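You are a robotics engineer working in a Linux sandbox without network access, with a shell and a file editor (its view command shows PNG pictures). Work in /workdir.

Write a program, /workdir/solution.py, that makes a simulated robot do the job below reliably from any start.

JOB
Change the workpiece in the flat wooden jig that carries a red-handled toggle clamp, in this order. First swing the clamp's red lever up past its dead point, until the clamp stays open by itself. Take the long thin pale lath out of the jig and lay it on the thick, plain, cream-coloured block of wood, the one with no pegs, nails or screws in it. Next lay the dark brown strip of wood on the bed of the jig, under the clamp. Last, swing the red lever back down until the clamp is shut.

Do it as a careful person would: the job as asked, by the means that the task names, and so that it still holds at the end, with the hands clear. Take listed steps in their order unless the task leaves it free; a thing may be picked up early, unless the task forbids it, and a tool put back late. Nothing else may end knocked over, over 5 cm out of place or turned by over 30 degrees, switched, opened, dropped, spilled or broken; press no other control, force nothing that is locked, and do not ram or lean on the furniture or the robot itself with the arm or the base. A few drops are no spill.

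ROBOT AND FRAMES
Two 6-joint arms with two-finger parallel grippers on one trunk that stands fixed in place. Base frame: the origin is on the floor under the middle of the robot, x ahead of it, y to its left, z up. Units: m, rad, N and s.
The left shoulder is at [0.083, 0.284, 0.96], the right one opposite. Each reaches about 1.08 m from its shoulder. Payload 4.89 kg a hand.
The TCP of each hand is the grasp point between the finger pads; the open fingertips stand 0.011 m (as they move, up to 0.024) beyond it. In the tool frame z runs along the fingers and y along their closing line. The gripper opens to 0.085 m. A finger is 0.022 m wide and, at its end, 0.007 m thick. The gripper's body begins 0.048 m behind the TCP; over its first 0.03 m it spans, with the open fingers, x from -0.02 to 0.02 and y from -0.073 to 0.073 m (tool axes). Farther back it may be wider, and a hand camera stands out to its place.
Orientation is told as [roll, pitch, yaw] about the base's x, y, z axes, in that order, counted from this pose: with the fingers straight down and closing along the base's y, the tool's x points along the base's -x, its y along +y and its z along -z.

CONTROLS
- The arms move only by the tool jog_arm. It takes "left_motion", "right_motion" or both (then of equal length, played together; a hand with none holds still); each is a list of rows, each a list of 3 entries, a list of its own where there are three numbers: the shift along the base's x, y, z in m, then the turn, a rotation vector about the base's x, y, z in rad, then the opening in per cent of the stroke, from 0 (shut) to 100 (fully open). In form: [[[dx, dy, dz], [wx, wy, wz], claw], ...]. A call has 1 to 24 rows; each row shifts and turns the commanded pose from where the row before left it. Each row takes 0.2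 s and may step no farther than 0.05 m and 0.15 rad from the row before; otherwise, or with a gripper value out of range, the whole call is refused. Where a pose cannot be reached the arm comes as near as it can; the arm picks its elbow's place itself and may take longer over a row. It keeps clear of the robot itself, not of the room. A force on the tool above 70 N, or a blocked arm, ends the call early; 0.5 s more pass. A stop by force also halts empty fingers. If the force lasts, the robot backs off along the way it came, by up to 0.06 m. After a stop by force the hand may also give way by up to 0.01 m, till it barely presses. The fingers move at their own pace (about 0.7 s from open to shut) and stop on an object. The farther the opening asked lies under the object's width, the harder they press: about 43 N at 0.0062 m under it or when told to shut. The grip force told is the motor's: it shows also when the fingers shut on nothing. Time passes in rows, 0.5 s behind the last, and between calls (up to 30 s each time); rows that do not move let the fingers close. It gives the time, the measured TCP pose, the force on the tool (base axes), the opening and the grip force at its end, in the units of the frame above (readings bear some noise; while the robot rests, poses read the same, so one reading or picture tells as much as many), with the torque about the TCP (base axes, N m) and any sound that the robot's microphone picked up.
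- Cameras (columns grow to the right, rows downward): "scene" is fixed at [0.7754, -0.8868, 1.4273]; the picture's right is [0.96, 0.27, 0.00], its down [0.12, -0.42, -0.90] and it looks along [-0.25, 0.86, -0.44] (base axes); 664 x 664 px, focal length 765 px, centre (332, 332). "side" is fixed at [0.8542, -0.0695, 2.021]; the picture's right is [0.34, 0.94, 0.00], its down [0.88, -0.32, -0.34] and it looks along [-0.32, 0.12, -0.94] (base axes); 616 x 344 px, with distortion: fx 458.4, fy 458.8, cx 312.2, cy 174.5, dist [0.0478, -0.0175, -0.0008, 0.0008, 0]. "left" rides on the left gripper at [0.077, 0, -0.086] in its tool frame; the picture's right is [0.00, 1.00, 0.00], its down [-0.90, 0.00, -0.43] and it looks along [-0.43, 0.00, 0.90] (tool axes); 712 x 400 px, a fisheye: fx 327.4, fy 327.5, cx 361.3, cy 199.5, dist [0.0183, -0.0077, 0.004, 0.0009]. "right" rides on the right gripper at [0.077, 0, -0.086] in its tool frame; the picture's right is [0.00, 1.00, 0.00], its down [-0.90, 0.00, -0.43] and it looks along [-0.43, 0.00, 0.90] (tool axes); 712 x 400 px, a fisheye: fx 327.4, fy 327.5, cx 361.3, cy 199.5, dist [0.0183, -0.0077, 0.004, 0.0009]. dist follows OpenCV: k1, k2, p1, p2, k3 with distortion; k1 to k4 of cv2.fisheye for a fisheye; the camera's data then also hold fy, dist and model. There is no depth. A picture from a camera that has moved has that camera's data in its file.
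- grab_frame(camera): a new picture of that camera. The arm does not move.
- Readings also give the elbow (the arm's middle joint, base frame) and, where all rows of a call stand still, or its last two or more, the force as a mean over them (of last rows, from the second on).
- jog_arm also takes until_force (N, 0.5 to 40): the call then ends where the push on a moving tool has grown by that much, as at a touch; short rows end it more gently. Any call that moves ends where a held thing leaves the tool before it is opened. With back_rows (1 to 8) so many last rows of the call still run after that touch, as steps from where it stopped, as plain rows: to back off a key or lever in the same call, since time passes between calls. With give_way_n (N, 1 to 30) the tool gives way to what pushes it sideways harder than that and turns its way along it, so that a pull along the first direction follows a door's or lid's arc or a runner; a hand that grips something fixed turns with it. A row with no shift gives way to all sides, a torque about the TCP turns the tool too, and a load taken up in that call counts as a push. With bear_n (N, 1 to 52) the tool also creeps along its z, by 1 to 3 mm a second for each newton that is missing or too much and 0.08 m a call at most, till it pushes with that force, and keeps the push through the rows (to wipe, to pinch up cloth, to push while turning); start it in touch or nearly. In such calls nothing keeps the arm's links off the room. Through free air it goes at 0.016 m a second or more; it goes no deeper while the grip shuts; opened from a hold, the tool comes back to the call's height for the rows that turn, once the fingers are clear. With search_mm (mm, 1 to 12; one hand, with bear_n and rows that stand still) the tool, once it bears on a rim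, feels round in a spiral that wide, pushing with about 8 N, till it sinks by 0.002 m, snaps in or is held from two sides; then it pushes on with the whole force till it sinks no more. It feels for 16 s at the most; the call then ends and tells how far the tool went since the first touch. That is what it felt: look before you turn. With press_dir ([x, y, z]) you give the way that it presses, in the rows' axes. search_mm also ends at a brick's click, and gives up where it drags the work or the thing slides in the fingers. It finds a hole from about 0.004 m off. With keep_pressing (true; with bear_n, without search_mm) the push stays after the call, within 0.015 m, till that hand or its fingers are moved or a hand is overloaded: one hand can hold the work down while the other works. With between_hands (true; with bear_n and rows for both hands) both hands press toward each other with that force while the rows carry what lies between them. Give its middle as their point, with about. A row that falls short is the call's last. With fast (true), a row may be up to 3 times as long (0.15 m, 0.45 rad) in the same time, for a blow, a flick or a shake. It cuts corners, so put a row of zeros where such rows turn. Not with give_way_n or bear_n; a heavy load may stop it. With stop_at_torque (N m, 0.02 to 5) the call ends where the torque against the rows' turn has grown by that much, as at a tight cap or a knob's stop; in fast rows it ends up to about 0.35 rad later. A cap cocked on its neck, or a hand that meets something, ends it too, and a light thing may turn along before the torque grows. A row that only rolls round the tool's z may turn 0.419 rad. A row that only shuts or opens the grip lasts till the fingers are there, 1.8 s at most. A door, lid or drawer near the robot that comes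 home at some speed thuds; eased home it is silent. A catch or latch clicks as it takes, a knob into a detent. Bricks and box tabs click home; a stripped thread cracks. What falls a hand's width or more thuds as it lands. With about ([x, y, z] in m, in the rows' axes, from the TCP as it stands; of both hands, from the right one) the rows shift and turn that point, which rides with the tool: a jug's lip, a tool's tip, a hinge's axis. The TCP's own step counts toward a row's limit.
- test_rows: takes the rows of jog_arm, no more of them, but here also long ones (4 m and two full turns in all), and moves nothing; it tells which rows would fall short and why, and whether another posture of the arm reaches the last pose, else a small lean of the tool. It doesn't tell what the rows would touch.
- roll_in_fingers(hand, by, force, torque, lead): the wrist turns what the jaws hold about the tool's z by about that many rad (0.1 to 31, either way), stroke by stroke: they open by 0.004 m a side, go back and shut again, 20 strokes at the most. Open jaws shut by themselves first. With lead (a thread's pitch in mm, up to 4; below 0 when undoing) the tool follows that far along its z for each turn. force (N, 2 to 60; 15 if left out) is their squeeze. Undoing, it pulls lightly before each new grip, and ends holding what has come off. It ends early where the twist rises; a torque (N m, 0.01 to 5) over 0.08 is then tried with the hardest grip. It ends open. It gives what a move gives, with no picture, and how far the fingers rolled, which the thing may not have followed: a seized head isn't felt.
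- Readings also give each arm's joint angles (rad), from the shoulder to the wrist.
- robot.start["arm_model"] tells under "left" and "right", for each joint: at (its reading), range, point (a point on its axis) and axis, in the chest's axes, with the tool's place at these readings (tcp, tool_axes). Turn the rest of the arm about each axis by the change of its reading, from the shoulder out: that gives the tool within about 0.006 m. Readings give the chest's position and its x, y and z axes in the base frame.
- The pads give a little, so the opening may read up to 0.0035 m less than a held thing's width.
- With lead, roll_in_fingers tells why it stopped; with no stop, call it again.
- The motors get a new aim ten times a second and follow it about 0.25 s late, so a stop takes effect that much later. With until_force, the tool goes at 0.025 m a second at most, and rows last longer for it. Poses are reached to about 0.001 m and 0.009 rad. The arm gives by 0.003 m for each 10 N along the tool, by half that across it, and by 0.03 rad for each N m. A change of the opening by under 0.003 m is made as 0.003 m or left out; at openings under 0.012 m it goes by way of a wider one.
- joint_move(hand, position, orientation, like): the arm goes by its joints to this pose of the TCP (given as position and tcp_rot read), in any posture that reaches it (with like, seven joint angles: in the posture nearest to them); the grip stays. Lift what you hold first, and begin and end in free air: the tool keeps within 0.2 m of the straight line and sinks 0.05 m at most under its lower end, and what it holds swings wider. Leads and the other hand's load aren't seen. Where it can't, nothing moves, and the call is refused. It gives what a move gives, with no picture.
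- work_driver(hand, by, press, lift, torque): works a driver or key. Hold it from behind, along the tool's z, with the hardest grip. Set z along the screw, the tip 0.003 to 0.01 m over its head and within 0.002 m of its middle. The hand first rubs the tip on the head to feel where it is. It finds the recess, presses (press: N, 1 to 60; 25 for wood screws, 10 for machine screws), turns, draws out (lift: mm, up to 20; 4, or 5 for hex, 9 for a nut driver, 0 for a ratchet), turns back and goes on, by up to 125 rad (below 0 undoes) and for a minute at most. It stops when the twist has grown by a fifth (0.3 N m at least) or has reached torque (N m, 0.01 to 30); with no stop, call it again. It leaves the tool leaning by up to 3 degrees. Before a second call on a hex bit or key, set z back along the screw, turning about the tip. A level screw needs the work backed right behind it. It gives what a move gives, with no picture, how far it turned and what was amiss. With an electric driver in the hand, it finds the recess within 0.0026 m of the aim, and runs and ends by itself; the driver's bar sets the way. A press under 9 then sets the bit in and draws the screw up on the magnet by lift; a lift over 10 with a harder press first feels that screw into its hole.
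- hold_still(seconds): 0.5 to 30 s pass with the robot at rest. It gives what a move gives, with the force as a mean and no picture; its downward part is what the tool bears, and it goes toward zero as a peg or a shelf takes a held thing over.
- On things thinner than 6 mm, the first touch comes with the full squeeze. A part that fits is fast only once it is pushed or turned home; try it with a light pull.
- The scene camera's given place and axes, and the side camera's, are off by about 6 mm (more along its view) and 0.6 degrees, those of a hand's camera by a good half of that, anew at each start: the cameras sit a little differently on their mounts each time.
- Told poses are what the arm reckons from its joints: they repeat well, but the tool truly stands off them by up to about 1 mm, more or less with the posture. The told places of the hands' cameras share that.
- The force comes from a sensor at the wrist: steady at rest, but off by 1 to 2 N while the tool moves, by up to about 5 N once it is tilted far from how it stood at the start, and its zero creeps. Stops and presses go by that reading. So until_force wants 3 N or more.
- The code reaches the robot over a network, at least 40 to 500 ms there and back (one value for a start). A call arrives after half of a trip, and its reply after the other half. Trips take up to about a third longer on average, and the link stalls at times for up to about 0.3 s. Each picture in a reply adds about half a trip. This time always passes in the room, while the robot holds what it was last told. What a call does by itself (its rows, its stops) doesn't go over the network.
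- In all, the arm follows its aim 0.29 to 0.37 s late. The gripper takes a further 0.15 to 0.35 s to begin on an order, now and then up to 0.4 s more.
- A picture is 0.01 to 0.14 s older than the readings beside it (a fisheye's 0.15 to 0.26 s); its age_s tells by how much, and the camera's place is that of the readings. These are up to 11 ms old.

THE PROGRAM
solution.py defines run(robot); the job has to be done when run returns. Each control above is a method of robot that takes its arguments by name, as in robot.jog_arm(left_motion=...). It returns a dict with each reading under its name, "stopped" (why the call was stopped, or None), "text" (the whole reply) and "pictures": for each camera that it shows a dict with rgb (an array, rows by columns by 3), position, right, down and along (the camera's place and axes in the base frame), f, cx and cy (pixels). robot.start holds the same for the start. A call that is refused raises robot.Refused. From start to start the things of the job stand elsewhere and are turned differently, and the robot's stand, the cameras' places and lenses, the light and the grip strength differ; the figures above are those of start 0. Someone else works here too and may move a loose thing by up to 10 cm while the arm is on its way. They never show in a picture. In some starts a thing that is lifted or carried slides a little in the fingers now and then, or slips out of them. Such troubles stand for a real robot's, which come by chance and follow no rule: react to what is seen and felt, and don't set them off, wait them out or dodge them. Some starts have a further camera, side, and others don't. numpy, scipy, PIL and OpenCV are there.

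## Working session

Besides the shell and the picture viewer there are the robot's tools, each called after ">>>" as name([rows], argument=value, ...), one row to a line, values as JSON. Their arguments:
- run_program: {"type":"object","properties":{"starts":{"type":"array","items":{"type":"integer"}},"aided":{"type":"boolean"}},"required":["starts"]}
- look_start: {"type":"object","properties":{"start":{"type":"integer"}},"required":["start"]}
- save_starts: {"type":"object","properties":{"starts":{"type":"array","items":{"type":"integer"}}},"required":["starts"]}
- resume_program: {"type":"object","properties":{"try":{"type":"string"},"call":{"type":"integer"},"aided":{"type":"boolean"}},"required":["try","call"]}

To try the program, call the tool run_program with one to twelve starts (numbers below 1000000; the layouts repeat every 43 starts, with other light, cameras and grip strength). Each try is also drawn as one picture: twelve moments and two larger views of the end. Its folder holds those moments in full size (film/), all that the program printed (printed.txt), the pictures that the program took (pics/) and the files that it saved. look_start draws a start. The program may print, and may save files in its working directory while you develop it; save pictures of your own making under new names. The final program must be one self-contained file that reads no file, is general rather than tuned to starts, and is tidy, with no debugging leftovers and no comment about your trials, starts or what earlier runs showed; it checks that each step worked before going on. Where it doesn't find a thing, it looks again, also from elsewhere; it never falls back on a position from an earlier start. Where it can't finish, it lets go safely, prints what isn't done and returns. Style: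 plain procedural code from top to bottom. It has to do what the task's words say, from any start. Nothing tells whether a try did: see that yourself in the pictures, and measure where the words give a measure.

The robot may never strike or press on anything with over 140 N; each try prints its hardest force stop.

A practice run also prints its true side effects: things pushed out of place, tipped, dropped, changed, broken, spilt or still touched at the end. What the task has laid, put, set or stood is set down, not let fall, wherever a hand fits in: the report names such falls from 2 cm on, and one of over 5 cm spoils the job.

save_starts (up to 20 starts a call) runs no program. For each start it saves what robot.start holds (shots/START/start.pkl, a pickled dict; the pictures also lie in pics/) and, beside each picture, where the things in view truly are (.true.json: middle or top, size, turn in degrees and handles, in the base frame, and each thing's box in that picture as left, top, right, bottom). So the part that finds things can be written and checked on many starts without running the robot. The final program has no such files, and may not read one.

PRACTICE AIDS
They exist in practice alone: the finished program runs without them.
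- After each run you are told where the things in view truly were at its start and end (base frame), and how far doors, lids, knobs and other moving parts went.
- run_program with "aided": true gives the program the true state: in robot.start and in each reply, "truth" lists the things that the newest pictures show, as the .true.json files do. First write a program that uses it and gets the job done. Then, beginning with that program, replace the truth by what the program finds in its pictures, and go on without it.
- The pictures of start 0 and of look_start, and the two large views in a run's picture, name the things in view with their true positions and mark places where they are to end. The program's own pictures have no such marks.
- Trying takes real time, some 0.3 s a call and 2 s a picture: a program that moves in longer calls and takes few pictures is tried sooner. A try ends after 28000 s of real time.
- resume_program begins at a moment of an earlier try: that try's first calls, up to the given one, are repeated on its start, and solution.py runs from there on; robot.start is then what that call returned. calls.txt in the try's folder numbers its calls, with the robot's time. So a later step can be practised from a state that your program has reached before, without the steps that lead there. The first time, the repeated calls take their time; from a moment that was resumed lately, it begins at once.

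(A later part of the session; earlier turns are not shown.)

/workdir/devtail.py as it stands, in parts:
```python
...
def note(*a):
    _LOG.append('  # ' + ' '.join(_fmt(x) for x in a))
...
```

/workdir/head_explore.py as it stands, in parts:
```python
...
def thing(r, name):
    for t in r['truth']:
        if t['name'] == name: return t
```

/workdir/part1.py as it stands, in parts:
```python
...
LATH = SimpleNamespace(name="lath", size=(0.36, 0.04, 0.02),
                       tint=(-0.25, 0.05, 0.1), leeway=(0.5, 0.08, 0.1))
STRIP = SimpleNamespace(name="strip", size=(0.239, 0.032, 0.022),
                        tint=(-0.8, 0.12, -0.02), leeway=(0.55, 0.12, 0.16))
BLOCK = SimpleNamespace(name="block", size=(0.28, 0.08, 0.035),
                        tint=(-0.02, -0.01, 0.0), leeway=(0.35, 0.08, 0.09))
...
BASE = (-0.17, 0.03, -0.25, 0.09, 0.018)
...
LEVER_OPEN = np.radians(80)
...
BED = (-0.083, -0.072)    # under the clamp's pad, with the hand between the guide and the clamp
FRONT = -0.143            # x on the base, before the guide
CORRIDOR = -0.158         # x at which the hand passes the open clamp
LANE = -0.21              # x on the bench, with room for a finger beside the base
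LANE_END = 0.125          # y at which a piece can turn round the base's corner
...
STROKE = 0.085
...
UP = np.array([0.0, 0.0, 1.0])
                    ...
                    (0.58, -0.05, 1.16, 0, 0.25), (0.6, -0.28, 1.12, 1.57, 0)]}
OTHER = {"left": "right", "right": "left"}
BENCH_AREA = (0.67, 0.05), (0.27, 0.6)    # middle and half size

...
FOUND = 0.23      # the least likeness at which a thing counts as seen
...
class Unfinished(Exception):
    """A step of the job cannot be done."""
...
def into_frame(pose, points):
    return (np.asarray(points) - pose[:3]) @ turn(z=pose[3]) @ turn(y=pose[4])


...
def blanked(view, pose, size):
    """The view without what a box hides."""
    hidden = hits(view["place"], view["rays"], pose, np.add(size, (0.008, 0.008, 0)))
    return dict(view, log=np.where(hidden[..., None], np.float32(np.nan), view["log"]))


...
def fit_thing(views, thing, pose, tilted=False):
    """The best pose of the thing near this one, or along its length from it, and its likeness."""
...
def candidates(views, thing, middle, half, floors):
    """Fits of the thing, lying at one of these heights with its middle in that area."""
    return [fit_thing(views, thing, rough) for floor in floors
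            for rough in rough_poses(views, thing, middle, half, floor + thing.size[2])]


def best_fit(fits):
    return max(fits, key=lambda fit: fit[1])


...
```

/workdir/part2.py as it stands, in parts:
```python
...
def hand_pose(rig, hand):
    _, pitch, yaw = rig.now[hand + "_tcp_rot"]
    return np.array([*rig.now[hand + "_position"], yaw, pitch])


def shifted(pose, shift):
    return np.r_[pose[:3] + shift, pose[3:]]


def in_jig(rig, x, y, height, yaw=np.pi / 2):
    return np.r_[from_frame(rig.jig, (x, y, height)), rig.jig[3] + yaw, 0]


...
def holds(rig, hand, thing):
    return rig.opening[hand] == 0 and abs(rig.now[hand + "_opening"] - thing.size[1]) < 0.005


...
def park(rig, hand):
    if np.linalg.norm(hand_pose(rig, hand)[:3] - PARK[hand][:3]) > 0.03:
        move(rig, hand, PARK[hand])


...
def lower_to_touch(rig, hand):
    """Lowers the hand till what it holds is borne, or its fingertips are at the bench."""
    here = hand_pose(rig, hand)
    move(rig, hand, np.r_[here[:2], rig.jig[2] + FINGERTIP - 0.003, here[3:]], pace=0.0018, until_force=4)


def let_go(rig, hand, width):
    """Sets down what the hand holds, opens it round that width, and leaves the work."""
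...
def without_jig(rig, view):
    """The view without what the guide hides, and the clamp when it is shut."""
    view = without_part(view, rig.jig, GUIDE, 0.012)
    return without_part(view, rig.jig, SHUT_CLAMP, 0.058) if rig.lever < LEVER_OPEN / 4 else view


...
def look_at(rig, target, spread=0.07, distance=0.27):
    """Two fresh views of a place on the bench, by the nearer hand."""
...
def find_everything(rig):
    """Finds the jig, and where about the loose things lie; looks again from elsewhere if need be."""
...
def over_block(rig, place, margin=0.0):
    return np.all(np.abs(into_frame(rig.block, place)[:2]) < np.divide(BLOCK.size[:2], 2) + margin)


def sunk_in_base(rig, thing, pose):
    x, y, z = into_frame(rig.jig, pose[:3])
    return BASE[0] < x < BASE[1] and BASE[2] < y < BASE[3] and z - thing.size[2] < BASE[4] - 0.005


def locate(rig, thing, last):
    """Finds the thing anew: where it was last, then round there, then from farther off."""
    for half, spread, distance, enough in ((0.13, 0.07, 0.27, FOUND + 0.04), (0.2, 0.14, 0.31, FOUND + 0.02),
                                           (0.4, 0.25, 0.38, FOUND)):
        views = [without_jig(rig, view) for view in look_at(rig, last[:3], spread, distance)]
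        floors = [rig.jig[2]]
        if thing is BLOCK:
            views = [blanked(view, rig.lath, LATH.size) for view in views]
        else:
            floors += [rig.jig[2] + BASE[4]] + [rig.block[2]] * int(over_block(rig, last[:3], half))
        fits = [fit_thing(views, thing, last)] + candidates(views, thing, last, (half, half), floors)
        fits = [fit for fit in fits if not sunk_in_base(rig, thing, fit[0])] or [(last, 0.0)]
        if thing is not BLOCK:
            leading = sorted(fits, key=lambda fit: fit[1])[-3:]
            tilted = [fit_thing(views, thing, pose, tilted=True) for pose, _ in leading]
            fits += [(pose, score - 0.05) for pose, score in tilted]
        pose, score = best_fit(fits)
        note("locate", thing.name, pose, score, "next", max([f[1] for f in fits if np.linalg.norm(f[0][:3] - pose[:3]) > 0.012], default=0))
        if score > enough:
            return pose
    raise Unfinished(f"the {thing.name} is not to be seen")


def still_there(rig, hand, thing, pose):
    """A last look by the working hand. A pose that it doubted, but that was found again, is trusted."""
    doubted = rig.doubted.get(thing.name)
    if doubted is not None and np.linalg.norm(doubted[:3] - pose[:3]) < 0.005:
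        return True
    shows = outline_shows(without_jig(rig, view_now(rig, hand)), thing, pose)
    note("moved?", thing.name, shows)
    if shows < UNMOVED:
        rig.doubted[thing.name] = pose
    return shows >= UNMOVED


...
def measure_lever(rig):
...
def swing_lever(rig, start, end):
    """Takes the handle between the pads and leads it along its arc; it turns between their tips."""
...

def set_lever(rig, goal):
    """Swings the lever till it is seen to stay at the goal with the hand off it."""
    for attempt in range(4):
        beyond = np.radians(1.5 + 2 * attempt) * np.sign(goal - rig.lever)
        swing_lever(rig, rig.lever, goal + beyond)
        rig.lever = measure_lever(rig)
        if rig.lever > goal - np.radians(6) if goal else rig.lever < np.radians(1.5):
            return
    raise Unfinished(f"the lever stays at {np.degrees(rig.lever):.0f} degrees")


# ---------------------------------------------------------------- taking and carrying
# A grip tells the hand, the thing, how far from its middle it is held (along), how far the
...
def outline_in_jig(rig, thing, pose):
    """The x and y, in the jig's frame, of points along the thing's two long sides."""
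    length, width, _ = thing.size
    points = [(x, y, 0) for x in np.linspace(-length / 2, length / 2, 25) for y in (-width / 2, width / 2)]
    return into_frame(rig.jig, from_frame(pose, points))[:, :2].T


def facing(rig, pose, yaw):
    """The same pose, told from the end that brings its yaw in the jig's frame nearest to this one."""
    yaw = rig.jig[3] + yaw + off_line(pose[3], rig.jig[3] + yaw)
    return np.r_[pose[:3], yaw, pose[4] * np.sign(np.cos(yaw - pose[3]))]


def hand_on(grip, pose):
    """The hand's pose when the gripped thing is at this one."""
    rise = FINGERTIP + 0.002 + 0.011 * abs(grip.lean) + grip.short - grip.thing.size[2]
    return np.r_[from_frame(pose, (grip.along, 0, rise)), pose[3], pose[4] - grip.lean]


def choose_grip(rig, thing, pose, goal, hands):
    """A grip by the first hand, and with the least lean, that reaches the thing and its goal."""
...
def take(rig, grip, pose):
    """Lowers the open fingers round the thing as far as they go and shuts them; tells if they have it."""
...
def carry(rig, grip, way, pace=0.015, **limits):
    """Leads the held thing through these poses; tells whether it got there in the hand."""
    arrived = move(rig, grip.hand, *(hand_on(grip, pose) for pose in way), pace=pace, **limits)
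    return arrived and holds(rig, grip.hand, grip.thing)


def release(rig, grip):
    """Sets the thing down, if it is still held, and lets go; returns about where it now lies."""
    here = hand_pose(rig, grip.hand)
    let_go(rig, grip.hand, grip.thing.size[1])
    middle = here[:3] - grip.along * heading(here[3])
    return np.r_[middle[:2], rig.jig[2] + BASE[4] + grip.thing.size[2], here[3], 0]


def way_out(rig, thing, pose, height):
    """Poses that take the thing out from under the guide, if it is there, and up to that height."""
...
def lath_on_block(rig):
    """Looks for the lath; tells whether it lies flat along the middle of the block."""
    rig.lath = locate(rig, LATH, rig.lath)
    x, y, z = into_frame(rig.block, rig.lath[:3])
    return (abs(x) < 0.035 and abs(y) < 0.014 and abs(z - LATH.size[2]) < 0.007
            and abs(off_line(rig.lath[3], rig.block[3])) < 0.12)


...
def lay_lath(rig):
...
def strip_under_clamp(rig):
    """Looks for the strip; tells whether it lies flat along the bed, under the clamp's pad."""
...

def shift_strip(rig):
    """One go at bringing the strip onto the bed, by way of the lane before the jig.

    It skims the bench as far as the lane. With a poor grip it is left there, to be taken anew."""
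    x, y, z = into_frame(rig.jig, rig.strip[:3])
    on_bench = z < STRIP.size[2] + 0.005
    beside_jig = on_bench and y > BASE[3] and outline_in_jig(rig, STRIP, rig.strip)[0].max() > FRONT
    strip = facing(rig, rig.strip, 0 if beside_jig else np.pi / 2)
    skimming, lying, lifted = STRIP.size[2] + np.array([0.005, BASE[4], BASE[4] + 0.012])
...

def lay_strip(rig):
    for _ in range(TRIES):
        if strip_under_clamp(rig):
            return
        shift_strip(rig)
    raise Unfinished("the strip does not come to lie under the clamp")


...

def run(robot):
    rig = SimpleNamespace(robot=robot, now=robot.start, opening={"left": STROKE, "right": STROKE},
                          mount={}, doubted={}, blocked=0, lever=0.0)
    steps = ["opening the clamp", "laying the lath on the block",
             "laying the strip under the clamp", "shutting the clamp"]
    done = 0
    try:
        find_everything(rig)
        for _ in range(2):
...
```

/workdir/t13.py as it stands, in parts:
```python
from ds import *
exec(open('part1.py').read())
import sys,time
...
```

```bash
cd /workdir && cp part1.py part1_v2.py && cp part2.py part2_v2.py && python3 - <<'E'
s=open('part2.py').read()
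def rep(a,b):
    global s
    assert s.count(a)==1,(s.count(a),a)
    s=s.replace(a,b)

# locate
i=s.index('def locate('); j=s.index('def still_there(')
s=s[:i]+'''def fits_around(rig, views, thing, last, half):
    """Fits of the thing near its last pose, on whatever it may lie there, flat or with one end up."""
    floors = [rig.jig[2]]
    if thing is BLOCK:
        views = [blanked(view, rig.lath, LATH.size) for view in views]
    else:
        floors.append(rig.jig[2] + BASE[4])
        if over_block(rig, last[:3], half):
            floors.append(rig.block[2])
    fits = [fit_thing(views, thing, last)] + candidates(views, thing, last, (half, half), floors)
    fits = [fit for fit in fits if not sunk_in_base(rig, thing, fit[0])]
    if thing is not BLOCK:
        for pose, _ in sorted(fits, key=lambda fit: fit[1])[-3:]:
            pose, score = fit_thing(views, thing, pose, tilted=True)
            if not sunk_in_base(rig, thing, pose):
                fits.append((pose, score - 0.05))
    return fits


def locate(rig, thing, last):
    """Finds the thing anew: where it was last, then round there, then from farther off."""
    for half, spread, distance, margin in ((0.13, 0.07, 0.27, 0.04), (0.2, 0.14, 0.31, 0.02),
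                                           (0.4, 0.25, 0.38, 0.0)):
        views = [without_jig(rig, view) for view in look_at(rig, last[:3], spread, distance)]
        fits = fits_around(rig, views, thing, last, half)
        pose, score = best_fit(fits + [(last, 0.0)])
        note("locate", thing.name, pose, score, "next", max([f[1] for f in fits if np.linalg.norm(f[0][:3] - pose[:3]) > 0.012], default=0))
        if score > FOUND + margin:
            return pose
    raise Unfinished(f"the {thing.name} is not to be seen")


'''+s[j:]

i=s.index('def set_lever('); j=s.index('# ---------------------------------------------------------------- taking')
s=s[:i]+'''def set_lever(rig, goal, leeway):
    """Swings the lever till it is seen to stay at the goal with the hand off it."""
    way = np.sign(goal - LEVER_OPEN / 2)
    for attempt in range(5):
        swing_lever(rig, rig.lever, goal + way * np.radians(1.5 + 1.5 * attempt))
        rig.lever = np.clip(measure_lever(rig), 0, LEVER_OPEN)
        if abs(rig.lever - goal) < leeway:
            return
    raise Unfinished(f"the lever stays at {np.degrees(rig.lever):.0f} degrees")


'''+s[j:]

i=s.index('def shift_strip('); j=s.index('def lay_strip(')
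s=s[:i]+'''def way_over_bench(rig, strip, beside_jig, lane_y):
    """Poses that take the strip to the lane just above the bench, round the jig's corner if need be."""
    x, y, _ = into_frame(rig.jig, strip[:3])
    height = STRIP.size[2] + 0.005
    if beside_jig:
        way = [in_jig(rig, x, LANE_END + 0.035, height, 0), in_jig(rig, LANE, LANE_END, height, 0),
               in_jig(rig, LANE, LANE_END, height)]
    else:
        way = [in_jig(rig, min(x, LANE), y, height, min(strip[3] - rig.jig[3], np.pi / 2)),
               in_jig(rig, min(x, LANE), min(y, LANE_END), height)]
    return [shifted(strip, 0.005 * UP), *way, in_jig(rig, LANE, lane_y, height)]


def slide_onto_bed(rig, grip):
    """Feels for the base with the held strip, and leads it under the clamp just above that."""
    lying = BASE[4] + STRIP.size[2]
    grip.along = 0.0
    lower_to_touch(rig, grip.hand)
    grip.short += hand_pose(rig, grip.hand)[2] - hand_on(grip, in_jig(rig, FRONT, BED[1], lying))[2]
    note("short", grip.short)
    if holds(rig, grip.hand, STRIP):
        way = [in_jig(rig, x, BED[1], lying + 0.004) for x in (FRONT, BED[0])]
        carry(rig, grip, way, 0.005, until_force=15)


def shift_strip(rig):
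    """One go at bringing the strip onto the bed, by way of the lane before the jig.

    With a shallow or lopsided grip it is left in the lane, to be taken anew."""
    x, y, z = into_frame(rig.jig, rig.strip[:3])
    on_bench = z < STRIP.size[2] + 0.005
    beside_jig = on_bench and y > BASE[3] and outline_in_jig(rig, STRIP, rig.strip)[0].max() > FRONT
    strip = facing(rig, rig.strip, 0 if beside_jig else np.pi / 2)
    lath_end = outline_in_jig(rig, LATH, rig.lath)[1].max()
    lane_y = np.clip(lath_end + STRIP.size[0] / 2 + 0.015, BED[1], LANE_END)
    lifted = BASE[4] + 0.012
    onto_base = [in_jig(rig, *place, lifted + STRIP.size[2]) for place in
                 ((LANE, lane_y), (CORRIDOR, lane_y), (CORRIDOR, min(lane_y, -0.04)), (FRONT, BED[1]))]
    if on_bench:
        to_lane = way_over_bench(rig, strip, beside_jig, lane_y)
    else:
        to_lane = way_out(rig, STRIP, strip, lifted) + (onto_base[2::-1] if x > CORRIDOR else onto_base[:1])

    grip = choose_grip(rig, STRIP, strip, in_jig(rig, *BED, BASE[4] + STRIP.size[2]), ("left", "right"))
    if take(rig, grip, strip) and carry(rig, grip, to_lane):
        well_held = grip.short < 0.011 and abs(grip.along) < 0.015
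        if well_held and carry(rig, grip, onto_base, 0.01):
            slide_onto_bed(rig, grip)
    rig.strip = release(rig, grip)


'''+s[j:]

i=s.index('def run(')
s=s[:i]+'''def change_workpiece(rig):
    """Does the four steps in their order; tells whether both pieces are in place after the last."""
    rig.to_do = "opening the clamp, laying the lath and the strip, and shutting the clamp"
    set_lever(rig, LEVER_OPEN, np.radians(6))
    rig.to_do = "laying the lath and the strip, and shutting the clamp"
    lay_lath(rig)
    rig.to_do = "laying the strip and shutting the clamp"
    lay_strip(rig)
    rig.to_do = "shutting the clamp"
    set_lever(rig, 0.0, np.radians(1.5))
    rig.to_do = "making sure of the lath and the strip"
    return strip_under_clamp(rig) and lath_on_block(rig)


def run(robot):
    rig = SimpleNamespace(robot=robot, now=robot.start, opening={"left": STROKE, "right": STROKE},
                          mount={}, doubted={}, blocked=0, lever=0.0, to_do="the whole job")
    try:
        find_everything(rig)
        if not any(change_workpiece(rig) for _ in range(2)):
            raise Unfinished("one of them does not stay in its place")
        print("Done: the lath lies on the block and the strip is clamped.")
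    except (Unfinished, robot.Refused) as trouble:
        for hand in HANDS:
            if rig.opening[hand] == 0:
                let_go(rig, hand, rig.now[hand + "_opening"])
        print(f"Not done: {rig.to_do}; {trouble}.")
    for hand in HANDS:
        park(rig, hand)
'''
open('part2.py','w').write(s)
p=open('part1.py').read()
p=p.replace('''OTHER = {"left": "right", "right": "left"}\n''','''HANDS = ("left", "right")\nOTHER = {"left": "right", "right": "left"}\n''')
open('part1.py','w').write(p)
E
cat part1.py part2.py devtail.py > solution.py; python3 -c "import solution"
```

```text
(no output)
```

>>> run_program(starts=[108,28,88,94,48,29,56,96,58,31,54,27], aided=true)

```text
start 108: the program ran to its end; ended at 235 s after 98 calls; force stops 0; side effects: none; picture: runs/012_start108/film.png
truly, at the start (base frame, m): toggle clamp lever middle [0.714, 0.1, 0.97], turned to -0.0 degrees (shut 0.0, open 80.0); pine lath middle [0.74, 0.04, 0.908], turned -90.0 degrees; maple rail middle [0.573, -0.32, 0.897], turned -89.0 degrees; walnut offcut middle [0.749, 0.281, 0.891], turned 8.0 degrees; dowelling jig bed top [0.743, 0.02, 0.898], turned -90.0 degrees; right joint dowel middle [0.686, 0.42, 0.943], slid to 0.0 (shut 0.0, open 0.019); toggle clamp pad middle [0.748, 0.1, 0.931], slid to -0.0 (shut 0.0, open 0.005); toggle clamp arm middle [0.787, 0.1, 0.956], turned to -0.0 degrees (shut 0.0, open 49.0); pegged oak joint middle [0.688, 0.47, 0.907], turned -93.0 degrees; left joint dowel middle [0.691, 0.52, 0.943], slid to 0.0 (shut 0.0, open 0.019)
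truly, at the end (base frame, m): toggle clamp lever middle [0.822, 0.1, 1.071], turned to 80.0 degrees (shut 0.0, open 80.0); pine lath middle [0.74, 0.04, 0.908], turned -90.0 degrees; maple rail middle [0.573, -0.32, 0.897], turned -89.0 degrees; walnut offcut middle [0.749, 0.281, 0.891], turned 8.0 degrees; dowelling jig bed top [0.743, 0.02, 0.898], turned -90.0 degrees; right joint dowel middle [0.686, 0.42, 0.943], slid to 0.0 (shut 0.0, open 0.019); left joint dowel middle [0.691, 0.52, 0.943], slid to 0.0 (shut 0.0, open 0.019); pegged oak joint middle [0.688, 0.47, 0.907], turned -93.0 degrees
truly, parts that move: toggle clamp lever turns from 0 (shut) to 80 (open) degrees: -0 at the start, -0 to 80 on the way, 80 at the end; right joint dowel slides from 0 (shut) to 19 (open) mm: 0 at the start, 0 to 0 on the way, 0 at the end; toggle clamp pad slides from 0 (shut) to 5 (open) mm: -0 at the start, -0 to -0 on the way, -0 at the end; toggle clamp arm turns from 0 (shut) to 49 (open) degrees: -0 at the start, -0 to 49.5 on the way, 49.5 at the end; left joint dowel slides from 0 (shut) to 19 (open) mm: 0 at the start, 0 to 0 on the way, 0 at the end; joinery bench middle drawer slides from 0 (shut) to 315 (open) mm: 0 at the start, 0 to 0 on the way, 0 at the end; right cleat screw slides from 0 (shut) to 20 (open) mm: -0 at the start, -0 to -0 on the way, -0 at the end; branding iron switch turns from 0 (shut) to 50 (open) degrees: -0 at the start, -0 to -0 on the way, -0 at the end
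Not done: laying the lath and the strip, and shutting the clamp; the block is not to be seen.

start 28: the program ran to its end; ended at 274 s after 122 calls; force stops 0; side effects: none; picture: runs/012_start28/film.png
truly, at the start (base frame, m): toggle clamp lever middle [0.714, 0.2, 0.97], turned to -0.0 degrees (shut 0.0, open 80.0); pine lath middle [0.74, 0.14, 0.908], turned -90.0 degrees; maple rail middle [0.573, -0.22, 0.897], turned -89.0 degrees; walnut offcut middle [0.694, 0.372, 0.891], turned 175.0 degrees; dowelling jig bed top [0.743, 0.12, 0.898], turned -90.0 degrees
truly, at the end (base frame, m): toggle clamp lever middle [0.714, 0.2, 0.97], turned to -0.0 degrees (shut 0.0, open 80.0); pine lath middle [0.572, -0.221, 0.925], turned -89.0 degrees; maple rail middle [0.573, -0.22, 0.897], turned -89.0 degrees; walnut offcut middle [0.743, 0.131, 0.909], turned -90.0 degrees; dowelling jig bed top [0.743, 0.12, 0.898], turned -90.0 degrees; right joint dowel middle [0.686, 0.52, 0.943], slid to 0.0 (shut 0.0, open 0.019); left joint dowel middle [0.691, 0.62, 0.943], slid to 0.0 (shut 0.0, open 0.019)
truly, parts that move: toggle clamp lever turns from 0 (shut) to 80 (open) degrees: -0 at the start, -0 to 80 on the way, -0 at the end; toggle clamp pad slides from 0 (shut) to 5 (open) mm: -0 at the start, -0 to -0 on the way, -0 at the end; toggle clamp arm turns from 0 (shut) to 49 (open) degrees: -0 at the start, -0 to 49.5 on the way, -0 at the end; right joint dowel slides from 0 (shut) to 19 (open) mm: 0 at the start, 0 to 0 on the way, 0 at the end; left joint dowel slides from 0 (shut) to 19 (open) mm: 0 at the start, 0 to 0 on the way, 0 at the end; joinery bench middle drawer slides from 0 (shut) to 315 (open) mm: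 0 at the start, 0 to 0 on the way, 0 at the end; branding iron switch turns from 0 (shut) to 50 (open) degrees: -0 at the start, -0 to -0 on the way, -0 at the end; sixth orange spring clamp arm turns from 0 (shut) to 30 (open) degrees: -0 at the start, -0 to -0 on the way, -0 at the end
Done: the lath lies on the block and the strip is clamped.

start 88: the program ran to its end; ended at 134 s after 54 calls; force stops 0; side effects: none; picture: runs/012_start88/film.png
truly, at the start (base frame, m): toggle clamp lever middle [0.714, 0.1, 0.97], turned to -0.0 degrees (shut 0.0, open 80.0); pine lath middle [0.74, 0.04, 0.908], turned -90.0 degrees; maple rail middle [0.571, -0.242, 0.897], turned 91.0 degrees; walnut offcut middle [0.666, 0.262, 0.891], turned 5.0 degrees; dowelling jig bed top [0.743, 0.02, 0.898], turned -90.0 degrees
truly, at the end (base frame, m): toggle clamp lever middle [0.822, 0.1, 1.071], turned to 80.0 degrees (shut 0.0, open 80.0); pine lath middle [0.74, 0.04, 0.908], turned -90.0 degrees; maple rail middle [0.571, -0.242, 0.897], turned 91.0 degrees; walnut offcut middle [0.666, 0.262, 0.891], turned 5.0 degrees; dowelling jig bed top [0.743, 0.02, 0.898], turned -90.0 degrees; right joint dowel middle [0.686, 0.42, 0.943], slid to 0.0 (shut 0.0, open 0.019); left joint dowel middle [0.691, 0.52, 0.943], slid to 0.0 (shut 0.0, open 0.019); pegged oak joint middle [0.688, 0.47, 0.907], turned -93.0 degrees
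truly, parts that move: toggle clamp lever turns from 0 (shut) to 80 (open) degrees: -0 at the start, -0 to 80 on the way, 80 at the end; right joint dowel slides from 0 (shut) to 19 (open) mm: 0 at the start, 0 to 0 on the way, 0 at the end; left joint dowel slides from 0 (shut) to 19 (open) mm: 0 at the start, 0 to 0 on the way, 0 at the end; toggle clamp pad slides from 0 (shut) to 5 (open) mm: -0 at the start, -0 to -0 on the way, -0 at the end; toggle clamp arm turns from 0 (shut) to 49 (open) degrees: -0 at the start, -0 to 49.5 on the way, 49.5 at the end; joinery bench middle drawer slides from 0 (shut) to 315 (open) mm: 0 at the start, 0 to 0 on the way, 0 at the end; right cleat screw slides from 0 (shut) to 20 (open) mm: -0 at the start, -0 to -0 on the way, -0 at the end; branding iron switch turns from 0 (shut) to 50 (open) degrees: -0 at the start, -0 to -0 on the way, -0 at the end
Not done: laying the lath and the strip, and shutting the clamp; the block is not to be seen.

start 94: the program ran to its end; ended at 237 s after 105 calls; force stops 0; side effects: none; picture: runs/012_start94/film.png
truly, at the start (base frame, m): toggle clamp lever middle [0.664, 0.2, 0.97], turned to -0.0 degrees (shut 0.0, open 80.0); pine lath middle [0.69, 0.14, 0.908], turned -90.0 degrees; maple rail middle [0.523, -0.22, 0.897], turned -89.0 degrees; walnut offcut middle [0.539, 0.314, 0.891], turned -89.0 degrees; dowelling jig bed top [0.693, 0.12, 0.898], turned -90.0 degrees; right joint dowel middle [0.636, 0.52, 0.943], slid to 0.0 (shut 0.0, open 0.019); toggle clamp pad middle [0.698, 0.2, 0.931], slid to -0.0 (shut 0.0, open 0.005); toggle clamp arm middle [0.737, 0.2, 0.956], turned to -0.0 degrees (shut 0.0, open 49.0)
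truly, at the end (base frame, m): toggle clamp lever middle [0.664, 0.2, 0.97], turned to -0.0 degrees (shut 0.0, open 80.0); pine lath middle [0.524, -0.221, 0.925], turned -88.0 degrees; maple rail middle [0.523, -0.22, 0.897], turned -89.0 degrees; walnut offcut middle [0.695, 0.127, 0.909], turned -90.0 degrees; dowelling jig bed top [0.693, 0.12, 0.898], turned -90.0 degrees; right joint dowel middle [0.636, 0.52, 0.943], slid to 0.0 (shut 0.0, open 0.019); left joint dowel middle [0.641, 0.62, 0.943], slid to 0.0 (shut 0.0, open 0.019); pegged oak joint middle [0.638, 0.57, 0.907], turned -93.0 degrees; branding iron middle [0.726, -0.525, 0.925], turned 0.0 degrees
truly, parts that move: toggle clamp lever turns from 0 (shut) to 80 (open) degrees: -0 at the start, -0 to 80 on the way, -0 at the end; right joint dowel slides from 0 (shut) to 19 (open) mm: 0 at the start, 0 to 0 on the way, 0 at the end; toggle clamp pad slides from 0 (shut) to 5 (open) mm: -0 at the start, -0 to -0 on the way, -0 at the end; toggle clamp arm turns from 0 (shut) to 49 (open) degrees: -0 at the start, -0 to 49.5 on the way, -0 at the end; left joint dowel slides from 0 (shut) to 19 (open) mm: 0 at the start, 0 to 0 on the way, 0 at the end; joinery bench middle drawer slides from 0 (shut) to 315 (open) mm: 0 at the start, 0 to 0 on the way, 0 at the end; sixth orange spring clamp arm turns from 0 (shut) to 30 (open) degrees: -0 at the start, -0 to -0 on the way, -0 at the end; branding iron switch turns from 0 (shut) to 50 (open) degrees: -0 at the start, -0 to -0 on the way, -0 at the end
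Done: the lath lies on the block and the strip is clamped.

start 48: the program ran to its end; ended at 250 s after 115 calls; force stops 0; side effects: none; picture: runs/012_start48/film.png
truly, at the start (base frame, m): toggle clamp lever middle [0.714, 0.05, 0.97], turned to -0.0 degrees (shut 0.0, open 80.0); pine lath middle [0.74, -0.01, 0.908], turned -90.0 degrees; maple rail middle [0.573, -0.37, 0.897], turned -89.0 degrees; walnut offcut middle [0.582, 0.33, 0.891], turned 80.0 degrees; dowelling jig bed top [0.743, -0.03, 0.898], turned -90.0 degrees; right joint dowel middle [0.686, 0.37, 0.943], slid to 0.0 (shut 0.0, open 0.019); left joint dowel middle [0.691, 0.47, 0.943], slid to 0.0 (shut 0.0, open 0.019); pegged oak joint middle [0.688, 0.42, 0.907], turned -93.0 degrees; toggle clamp pad middle [0.748, 0.05, 0.931], slid to -0.0 (shut 0.0, open 0.005); toggle clamp arm middle [0.787, 0.05, 0.956], turned to -0.0 degrees (shut 0.0, open 49.0)
truly, at the end (base frame, m): toggle clamp lever middle [0.714, 0.05, 0.97], turned to -0.0 degrees (shut 0.0, open 80.0); pine lath middle [0.571, -0.371, 0.925], turned -88.0 degrees; maple rail middle [0.573, -0.37, 0.897], turned -89.0 degrees; walnut offcut middle [0.744, -0.006, 0.909], turned 90.0 degrees; dowelling jig bed top [0.743, -0.03, 0.898], turned -90.0 degrees; left joint dowel middle [0.691, 0.47, 0.943], slid to 0.0 (shut 0.0, open 0.019); right joint dowel middle [0.686, 0.37, 0.943], slid to 0.0 (shut 0.0, open 0.019); pegged oak joint middle [0.688, 0.42, 0.907], turned -93.0 degrees
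truly, parts that move: toggle clamp lever turns from 0 (shut) to 80 (open) degrees: -0 at the start, -0 to 80 on the way, -0 at the end; right joint dowel slides from 0 (shut) to 19 (open) mm: 0 at the start, 0 to 0 on the way, 0 at the end; left joint dowel slides from 0 (shut) to 19 (open) mm: 0 at the start, 0 to 0 on the way, 0 at the end; toggle clamp pad slides from 0 (shut) to 5 (open) mm: -0 at the start, -0 to -0 on the way, -0 at the end; toggle clamp arm turns from 0 (shut) to 49 (open) degrees: -0 at the start, -0 to 49.5 on the way, -0 at the end; joinery bench middle drawer slides from 0 (shut) to 315 (open) mm: 0 at the start, 0 to 0 on the way, 0 at the end; right cleat screw slides from 0 (shut) to 20 (open) mm: -0 at the start, -0 to -0 on the way, -0 at the end; middle cleat screw slides from 0 (shut) to 20 (open) mm: 20 at the start, 20 to 20 on the way, 20 at the end
Done: the lath lies on the block and the strip is clamped.

start 29: the program ran to its end; ended at 251 s after 111 calls; force stops 0; side effects: none; picture: runs/012_start29/film.png
truly, at the start (base frame, m): toggle clamp lever middle [0.764, 0.2, 0.97], turned to -0.0 degrees (shut 0.0, open 80.0); pine lath middle [0.79, 0.14, 0.908], turned -90.0 degrees; maple rail middle [0.62, -0.27, 0.897], turned 87.0 degrees; walnut offcut middle [0.618, 0.239, 0.891], turned 99.0 degrees; dowelling jig bed top [0.793, 0.12, 0.898], turned -90.0 degrees
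truly, at the end (base frame, m): toggle clamp lever middle [0.764, 0.2, 0.97], turned to -0.0 degrees (shut 0.0, open 80.0); pine lath middle [0.619, -0.27, 0.925], turned -93.0 degrees; maple rail middle [0.62, -0.27, 0.897], turned 87.0 degrees; walnut offcut middle [0.795, 0.128, 0.909], turned 89.0 degrees; dowelling jig bed top [0.793, 0.12, 0.898], turned -90.0 degrees
truly, parts that move: toggle clamp lever turns from 0 (shut) to 80 (open) degrees: -0 at the start, -0 to 80 on the way, -0 at the end; toggle clamp pad slides from 0 (shut) to 5 (open) mm: -0 at the start, -0 to -0 on the way, -0 at the end; right joint dowel slides from 0 (shut) to 19 (open) mm: 0 at the start, 0 to 0 on the way, 0 at the end; toggle clamp arm turns from 0 (shut) to 49 (open) degrees: -0 at the start, -0 to 49.5 on the way, -0 at the end; joinery bench middle drawer slides from 0 (shut) to 315 (open) mm: 0 at the start, 0 to 0 on the way, 0 at the end; branding iron switch turns from 0 (shut) to 50 (open) degrees: -0 at the start, -0 to -0 on the way, -0 at the end; left joint dowel slides from 0 (shut) to 19 (open) mm: 0 at the start, 0 to 0 on the way, 0 at the end; sixth orange spring clamp arm turns from 0 (shut) to 30 (open) degrees: -0 at the start, -0 to -0 on the way, -0 at the end
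Done: the lath lies on the block and the strip is clamped.

start 56: the program ran to its end; ended at 415 s after 170 calls; force stops 0; side effects: none; picture: runs/012_start56/film.png
truly, at the start (base frame, m): toggle clamp lever middle [0.664, 0.2, 0.97], turned to -0.0 degrees (shut 0.0, open 80.0); pine lath middle [0.69, 0.14, 0.908], turned -90.0 degrees; maple rail middle [0.539, -0.029, 0.897], turned -97.0 degrees; walnut offcut middle [0.558, 0.298, 0.891], turned -112.0 degrees; dowelling jig bed top [0.693, 0.12, 0.898], turned -90.0 degrees; right joint dowel middle [0.636, 0.52, 0.943], slid to 0.0 (shut 0.0, open 0.019); toggle clamp pad middle [0.698, 0.2, 0.931], slid to -0.0 (shut 0.0, open 0.005); toggle clamp arm middle [0.737, 0.2, 0.956], turned to -0.0 degrees (shut 0.0, open 49.0)
truly, at the end (base frame, m): toggle clamp lever middle [0.664, 0.2, 0.97], turned to -0.0 degrees (shut 0.0, open 80.0); pine lath middle [0.538, -0.028, 0.925], turned -97.0 degrees; maple rail middle [0.539, -0.029, 0.897], turned -97.0 degrees; walnut offcut middle [0.694, 0.128, 0.909], turned -90.0 degrees; dowelling jig bed top [0.693, 0.12, 0.898], turned -90.0 degrees; right joint dowel middle [0.636, 0.52, 0.943], slid to 0.0 (shut 0.0, open 0.019); left joint dowel middle [0.641, 0.62, 0.943], slid to 0.0 (shut 0.0, open 0.019); pegged oak joint middle [0.638, 0.57, 0.907], turned -93.0 degrees; branding iron middle [0.726, -0.525, 0.925], turned 0.0 degrees
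truly, parts that move: toggle clamp lever turns from 0 (shut) to 80 (open) degrees: -0 at the start, -0 to 80 on the way, -0 at the end; right joint dowel slides from 0 (shut) to 19 (open) mm: 0 at the start, 0 to 0 on the way, 0 at the end; toggle clamp pad slides from 0 (shut) to 5 (open) mm: -0 at the start, -0 to -0 on the way, -0 at the end; toggle clamp arm turns from 0 (shut) to 49 (open) degrees: -0 at the start, -0 to 49.5 on the way, -0 at the end; left joint dowel slides from 0 (shut) to 19 (open) mm: 0 at the start, 0 to 0 on the way, 0 at the end; joinery bench middle drawer slides from 0 (shut) to 315 (open) mm: 0 at the start, 0 to 0 on the way, 0 at the end; sixth orange spring clamp arm turns from 0 (shut) to 30 (open) degrees: -0 at the start, -0 to -0 on the way, -0 at the end; branding iron switch turns from 0 (shut) to 50 (open) degrees: -0 at the start, -0 to -0 on the way, -0 at the end
Done: the lath lies on the block and the strip is clamped.

start 96: the program ran to its end; ended at 233 s after 105 calls; force stops 0; side effects: none; picture: runs/012_start96/film.png
truly, at the start (base frame, m): toggle clamp lever middle [0.714, 0.1, 0.97], turned to -0.0 degrees (shut 0.0, open 80.0); pine lath middle [0.74, 0.04, 0.908], turned -90.0 degrees; maple rail middle [0.573, -0.32, 0.897], turned -89.0 degrees; walnut offcut middle [0.542, 0.275, 0.891], turned 92.0 degrees; dowelling jig bed top [0.743, 0.02, 0.898], turned -90.0 degrees
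truly, at the end (base frame, m): toggle clamp lever middle [0.714, 0.1, 0.97], turned to -0.0 degrees (shut 0.0, open 80.0); pine lath middle [0.574, -0.319, 0.925], turned -88.0 degrees; maple rail middle [0.573, -0.32, 0.897], turned -89.0 degrees; walnut offcut middle [0.745, 0.028, 0.909], turned 90.0 degrees; dowelling jig bed top [0.743, 0.02, 0.898], turned -90.0 degrees; right joint dowel middle [0.686, 0.42, 0.943], slid to 0.0 (shut 0.0, open 0.019); left joint dowel middle [0.691, 0.52, 0.943], slid to 0.0 (shut 0.0, open 0.019); pegged oak joint middle [0.688, 0.47, 0.907], turned -93.0 degrees
truly, parts that move: toggle clamp lever turns from 0 (shut) to 80 (open) degrees: -0 at the start, -0 to 80 on the way, -0 at the end; right joint dowel slides from 0 (shut) to 19 (open) mm: 0 at the start, 0 to 0 on the way, 0 at the end; left joint dowel slides from 0 (shut) to 19 (open) mm: 0 at the start, 0 to 0 on the way, 0 at the end; toggle clamp pad slides from 0 (shut) to 5 (open) mm: -0 at the start, -0 to -0 on the way, -0 at the end; toggle clamp arm turns from 0 (shut) to 49 (open) degrees: -0 at the start, -0 to 49.5 on the way, -0 at the end; joinery bench middle drawer slides from 0 (shut) to 315 (open) mm: 0 at the start, 0 to 0 on the way, 0 at the end; right cleat screw slides from 0 (shut) to 20 (open) mm: -0 at the start, -0 to -0 on the way, -0 at the end; branding iron switch turns from 0 (shut) to 50 (open) degrees: -0 at the start, -0 to -0 on the way, -0 at the end
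Done: the lath lies on the block and the strip is clamped.

start 58: the program ran to its end; ended at 259 s after 106 calls; force stops 0; side effects: none; picture: runs/012_start58/film.png
truly, at the start (base frame, m): toggle clamp lever middle [0.714, 0.15, 0.97], turned to -0.0 degrees (shut 0.0, open 80.0); pine lath middle [0.74, 0.09, 0.908], turned -90.0 degrees; maple rail middle [0.573, -0.27, 0.897], turned -89.0 degrees; walnut offcut middle [0.549, 0.477, 0.891], turned 93.0 degrees; dowelling jig bed top [0.743, 0.07, 0.898], turned -90.0 degrees
truly, at the end (base frame, m): toggle clamp lever middle [0.714, 0.15, 0.97], turned to -0.0 degrees (shut 0.0, open 80.0); pine lath middle [0.573, -0.272, 0.925], turned -89.0 degrees; maple rail middle [0.573, -0.27, 0.897], turned -89.0 degrees; walnut offcut middle [0.744, 0.078, 0.909], turned 90.0 degrees; dowelling jig bed top [0.743, 0.07, 0.898], turned -90.0 degrees; right joint dowel middle [0.686, 0.47, 0.943], slid to 0.0 (shut 0.0, open 0.019); left joint dowel middle [0.691, 0.57, 0.943], slid to 0.0 (shut 0.0, open 0.019); pegged oak joint middle [0.688, 0.52, 0.907], turned -93.0 degrees
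truly, parts that move: toggle clamp lever turns from 0 (shut) to 80 (open) degrees: -0 at the start, -0 to 80 on the way, -0 at the end; right joint dowel slides from 0 (shut) to 19 (open) mm: 0 at the start, 0 to 0 on the way, 0 at the end; toggle clamp pad slides from 0 (shut) to 5 (open) mm: -0 at the start, -0 to -0 on the way, -0 at the end; toggle clamp arm turns from 0 (shut) to 49 (open) degrees: -0 at the start, -0 to 49.5 on the way, -0 at the end; left joint dowel slides from 0 (shut) to 19 (open) mm: 0 at the start, 0 to 0 on the way, 0 at the end; joinery bench middle drawer slides from 0 (shut) to 315 (open) mm: 0 at the start, 0 to 0 on the way, 0 at the end; right cleat screw slides from 0 (shut) to 20 (open) mm: -0 at the start, -0 to -0 on the way, -0 at the end; branding iron switch turns from 0 (shut) to 50 (open) degrees: -0 at the start, -0 to -0 on the way, -0 at the end
Done: the lath lies on the block and the strip is clamped.

start 31: the program ran to its end; ended at 279 s after 105 calls; force stops 0; side effects: none; picture: runs/012_start31/film.png
truly, at the start (base frame, m): toggle clamp lever middle [0.664, 0.2, 0.97], turned to -0.0 degrees (shut 0.0, open 80.0); pine lath middle [0.69, 0.14, 0.908], turned -90.0 degrees; maple rail middle [0.52, -0.146, 0.897], turned 83.0 degrees; walnut offcut middle [0.513, 0.443, 0.891], turned -82.0 degrees; dowelling jig bed top [0.693, 0.12, 0.898], turned -90.0 degrees
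truly, at the end (base frame, m): toggle clamp lever middle [0.664, 0.2, 0.97], turned to -0.0 degrees (shut 0.0, open 80.0); pine lath middle [0.52, -0.146, 0.925], turned -96.0 degrees; maple rail middle [0.52, -0.146, 0.897], turned 83.0 degrees; walnut offcut middle [0.695, 0.128, 0.909], turned -90.0 degrees; dowelling jig bed top [0.693, 0.12, 0.898], turned -90.0 degrees; right joint dowel middle [0.636, 0.52, 0.943], slid to 0.0 (shut 0.0, open 0.019); left joint dowel middle [0.641, 0.62, 0.943], slid to 0.0 (shut 0.0, open 0.019); pegged oak joint middle [0.638, 0.57, 0.907], turned -93.0 degrees; branding iron middle [0.726, -0.525, 0.925], turned 0.0 degrees
truly, parts that move: toggle clamp lever turns from 0 (shut) to 80 (open) degrees: -0 at the start, -0 to 80 on the way, -0 at the end; toggle clamp pad slides from 0 (shut) to 5 (open) mm: -0 at the start, -0 to -0 on the way, -0 at the end; toggle clamp arm turns from 0 (shut) to 49 (open) degrees: -0 at the start, -0 to 49.5 on the way, -0 at the end; right joint dowel slides from 0 (shut) to 19 (open) mm: 0 at the start, 0 to 0 on the way, 0 at the end; left joint dowel slides from 0 (shut) to 19 (open) mm: 0 at the start, 0 to 0 on the way, 0 at the end; joinery bench middle drawer slides from 0 (shut) to 315 (open) mm: 0 at the start, 0 to 0 on the way, 0 at the end; branding iron switch turns from 0 (shut) to 50 (open) degrees: -0 at the start, -0 to -0 on the way, -0 at the end; middle cleat screw slides from 0 (shut) to 20 (open) mm: 20 at the start, 20 to 20 on the way, 20 at the end
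Done: the lath lies on the block and the strip is clamped.

start 54: the program ran to its end; ended at 298 s after 117 calls; force stops 0; side effects: none; picture: runs/012_start54/film.png
truly, at the start (base frame, m): toggle clamp lever middle [0.664, 0.1, 0.97], turned to -0.0 degrees (shut 0.0, open 80.0); pine lath middle [0.69, 0.04, 0.908], turned -90.0 degrees; maple rail middle [0.523, -0.32, 0.897], turned -89.0 degrees; walnut offcut middle [0.503, 0.074, 0.891], turned 85.0 degrees; dowelling jig bed top [0.693, 0.02, 0.898], turned -90.0 degrees; toggle clamp pad middle [0.698, 0.1, 0.931], slid to -0.0 (shut 0.0, open 0.005); toggle clamp arm middle [0.737, 0.1, 0.956], turned to -0.0 degrees (shut 0.0, open 49.0); right joint dowel middle [0.635, 0.42, 0.943], slid to 0.0 (shut 0.0, open 0.019)
truly, at the end (base frame, m): toggle clamp lever middle [0.664, 0.1, 0.97], turned to -0.0 degrees (shut 0.0, open 80.0); pine lath middle [0.524, -0.32, 0.925], turned -89.0 degrees; maple rail middle [0.523, -0.32, 0.897], turned -89.0 degrees; walnut offcut middle [0.694, 0.028, 0.909], turned 91.0 degrees; dowelling jig bed top [0.693, 0.02, 0.898], turned -90.0 degrees; right joint dowel middle [0.635, 0.42, 0.943], slid to 0.0 (shut 0.0, open 0.019); left joint dowel middle [0.641, 0.52, 0.943], slid to 0.0 (shut 0.0, open 0.019); pegged oak joint middle [0.638, 0.47, 0.907], turned -93.0 degrees
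truly, parts that move: toggle clamp lever turns from 0 (shut) to 80 (open) degrees: -0 at the start, -0 to 80 on the way, -0 at the end; toggle clamp pad slides from 0 (shut) to 5 (open) mm: -0 at the start, -0 to -0 on the way, -0 at the end; toggle clamp arm turns from 0 (shut) to 49 (open) degrees: -0 at the start, -0 to 49.5 on the way, -0 at the end; right joint dowel slides from 0 (shut) to 19 (open) mm: 0 at the start, 0 to 0 on the way, 0 at the end; left joint dowel slides from 0 (shut) to 19 (open) mm: 0 at the start, 0 to 0 on the way, 0 at the end; joinery bench middle drawer slides from 0 (shut) to 315 (open) mm: 0 at the start, 0 to 0 on the way, 0 at the end; middle cleat screw slides from 0 (shut) to 20 (open) mm: 20 at the start, 20 to 20 on the way, 20 at the end; right cleat screw slides from 0 (shut) to 20 (open) mm: -0 at the start, -0 to -0 on the way, -0 at the end
Done: the lath lies on the block and the strip is clamped.

start 27: the program ran to its end; ended at 246 s after 105 calls; force stops 0; side effects: none; picture: runs/012_start27/film.png
truly, at the start (base frame, m): toggle clamp lever middle [0.664, 0.15, 0.97], turned to -0.0 degrees (shut 0.0, open 80.0); pine lath middle [0.69, 0.09, 0.908], turned -90.0 degrees; maple rail middle [0.521, -0.229, 0.897], turned 97.0 degrees; walnut offcut middle [0.516, 0.223, 0.891], turned 87.0 degrees; dowelling jig bed top [0.693, 0.07, 0.898], turned -90.0 degrees; toggle clamp pad middle [0.698, 0.15, 0.931], slid to -0.0 (shut 0.0, open 0.005); toggle clamp arm middle [0.737, 0.15, 0.956], turned to -0.0 degrees (shut 0.0, open 49.0)
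truly, at the end (base frame, m): toggle clamp lever middle [0.664, 0.15, 0.97], turned to -0.0 degrees (shut 0.0, open 80.0); pine lath middle [0.519, -0.229, 0.925], turned -83.0 degrees; maple rail middle [0.521, -0.229, 0.897], turned 97.0 degrees; walnut offcut middle [0.694, 0.077, 0.909], turned 89.0 degrees; dowelling jig bed top [0.693, 0.07, 0.898], turned -90.0 degrees; right joint dowel middle [0.636, 0.47, 0.943], slid to 0.0 (shut 0.0, open 0.019); left joint dowel middle [0.641, 0.57, 0.943], slid to 0.0 (shut 0.0, open 0.019); pegged oak joint middle [0.638, 0.52, 0.907], turned -93.0 degrees
truly, parts that move: toggle clamp lever turns from 0 (shut) to 80 (open) degrees: -0 at the start, -0 to 80 on the way, -0 at the end; toggle clamp pad slides from 0 (shut) to 5 (open) mm: -0 at the start, -0 to -0 on the way, -0 at the end; toggle clamp arm turns from 0 (shut) to 49 (open) degrees: -0 at the start, -0 to 49.5 on the way, -0 at the end; right joint dowel slides from 0 (shut) to 19 (open) mm: 0 at the start, 0 to 0 on the way, 0 at the end; left joint dowel slides from 0 (shut) to 19 (open) mm: 0 at the start, 0 to 0 on the way, 0 at the end; joinery bench middle drawer slides from 0 (shut) to 315 (open) mm: 0 at the start, 0 to 0 on the way, 0 at the end; right cleat screw slides from 0 (shut) to 20 (open) mm: -0 at the start, -0 to -0 on the way, -0 at the end; branding iron switch turns from 0 (shut) to 50 (open) degrees: -0 at the start, -0 to -0 on the way, -0 at the end
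Done: the lath lies on the block and the strip is clamped.
```

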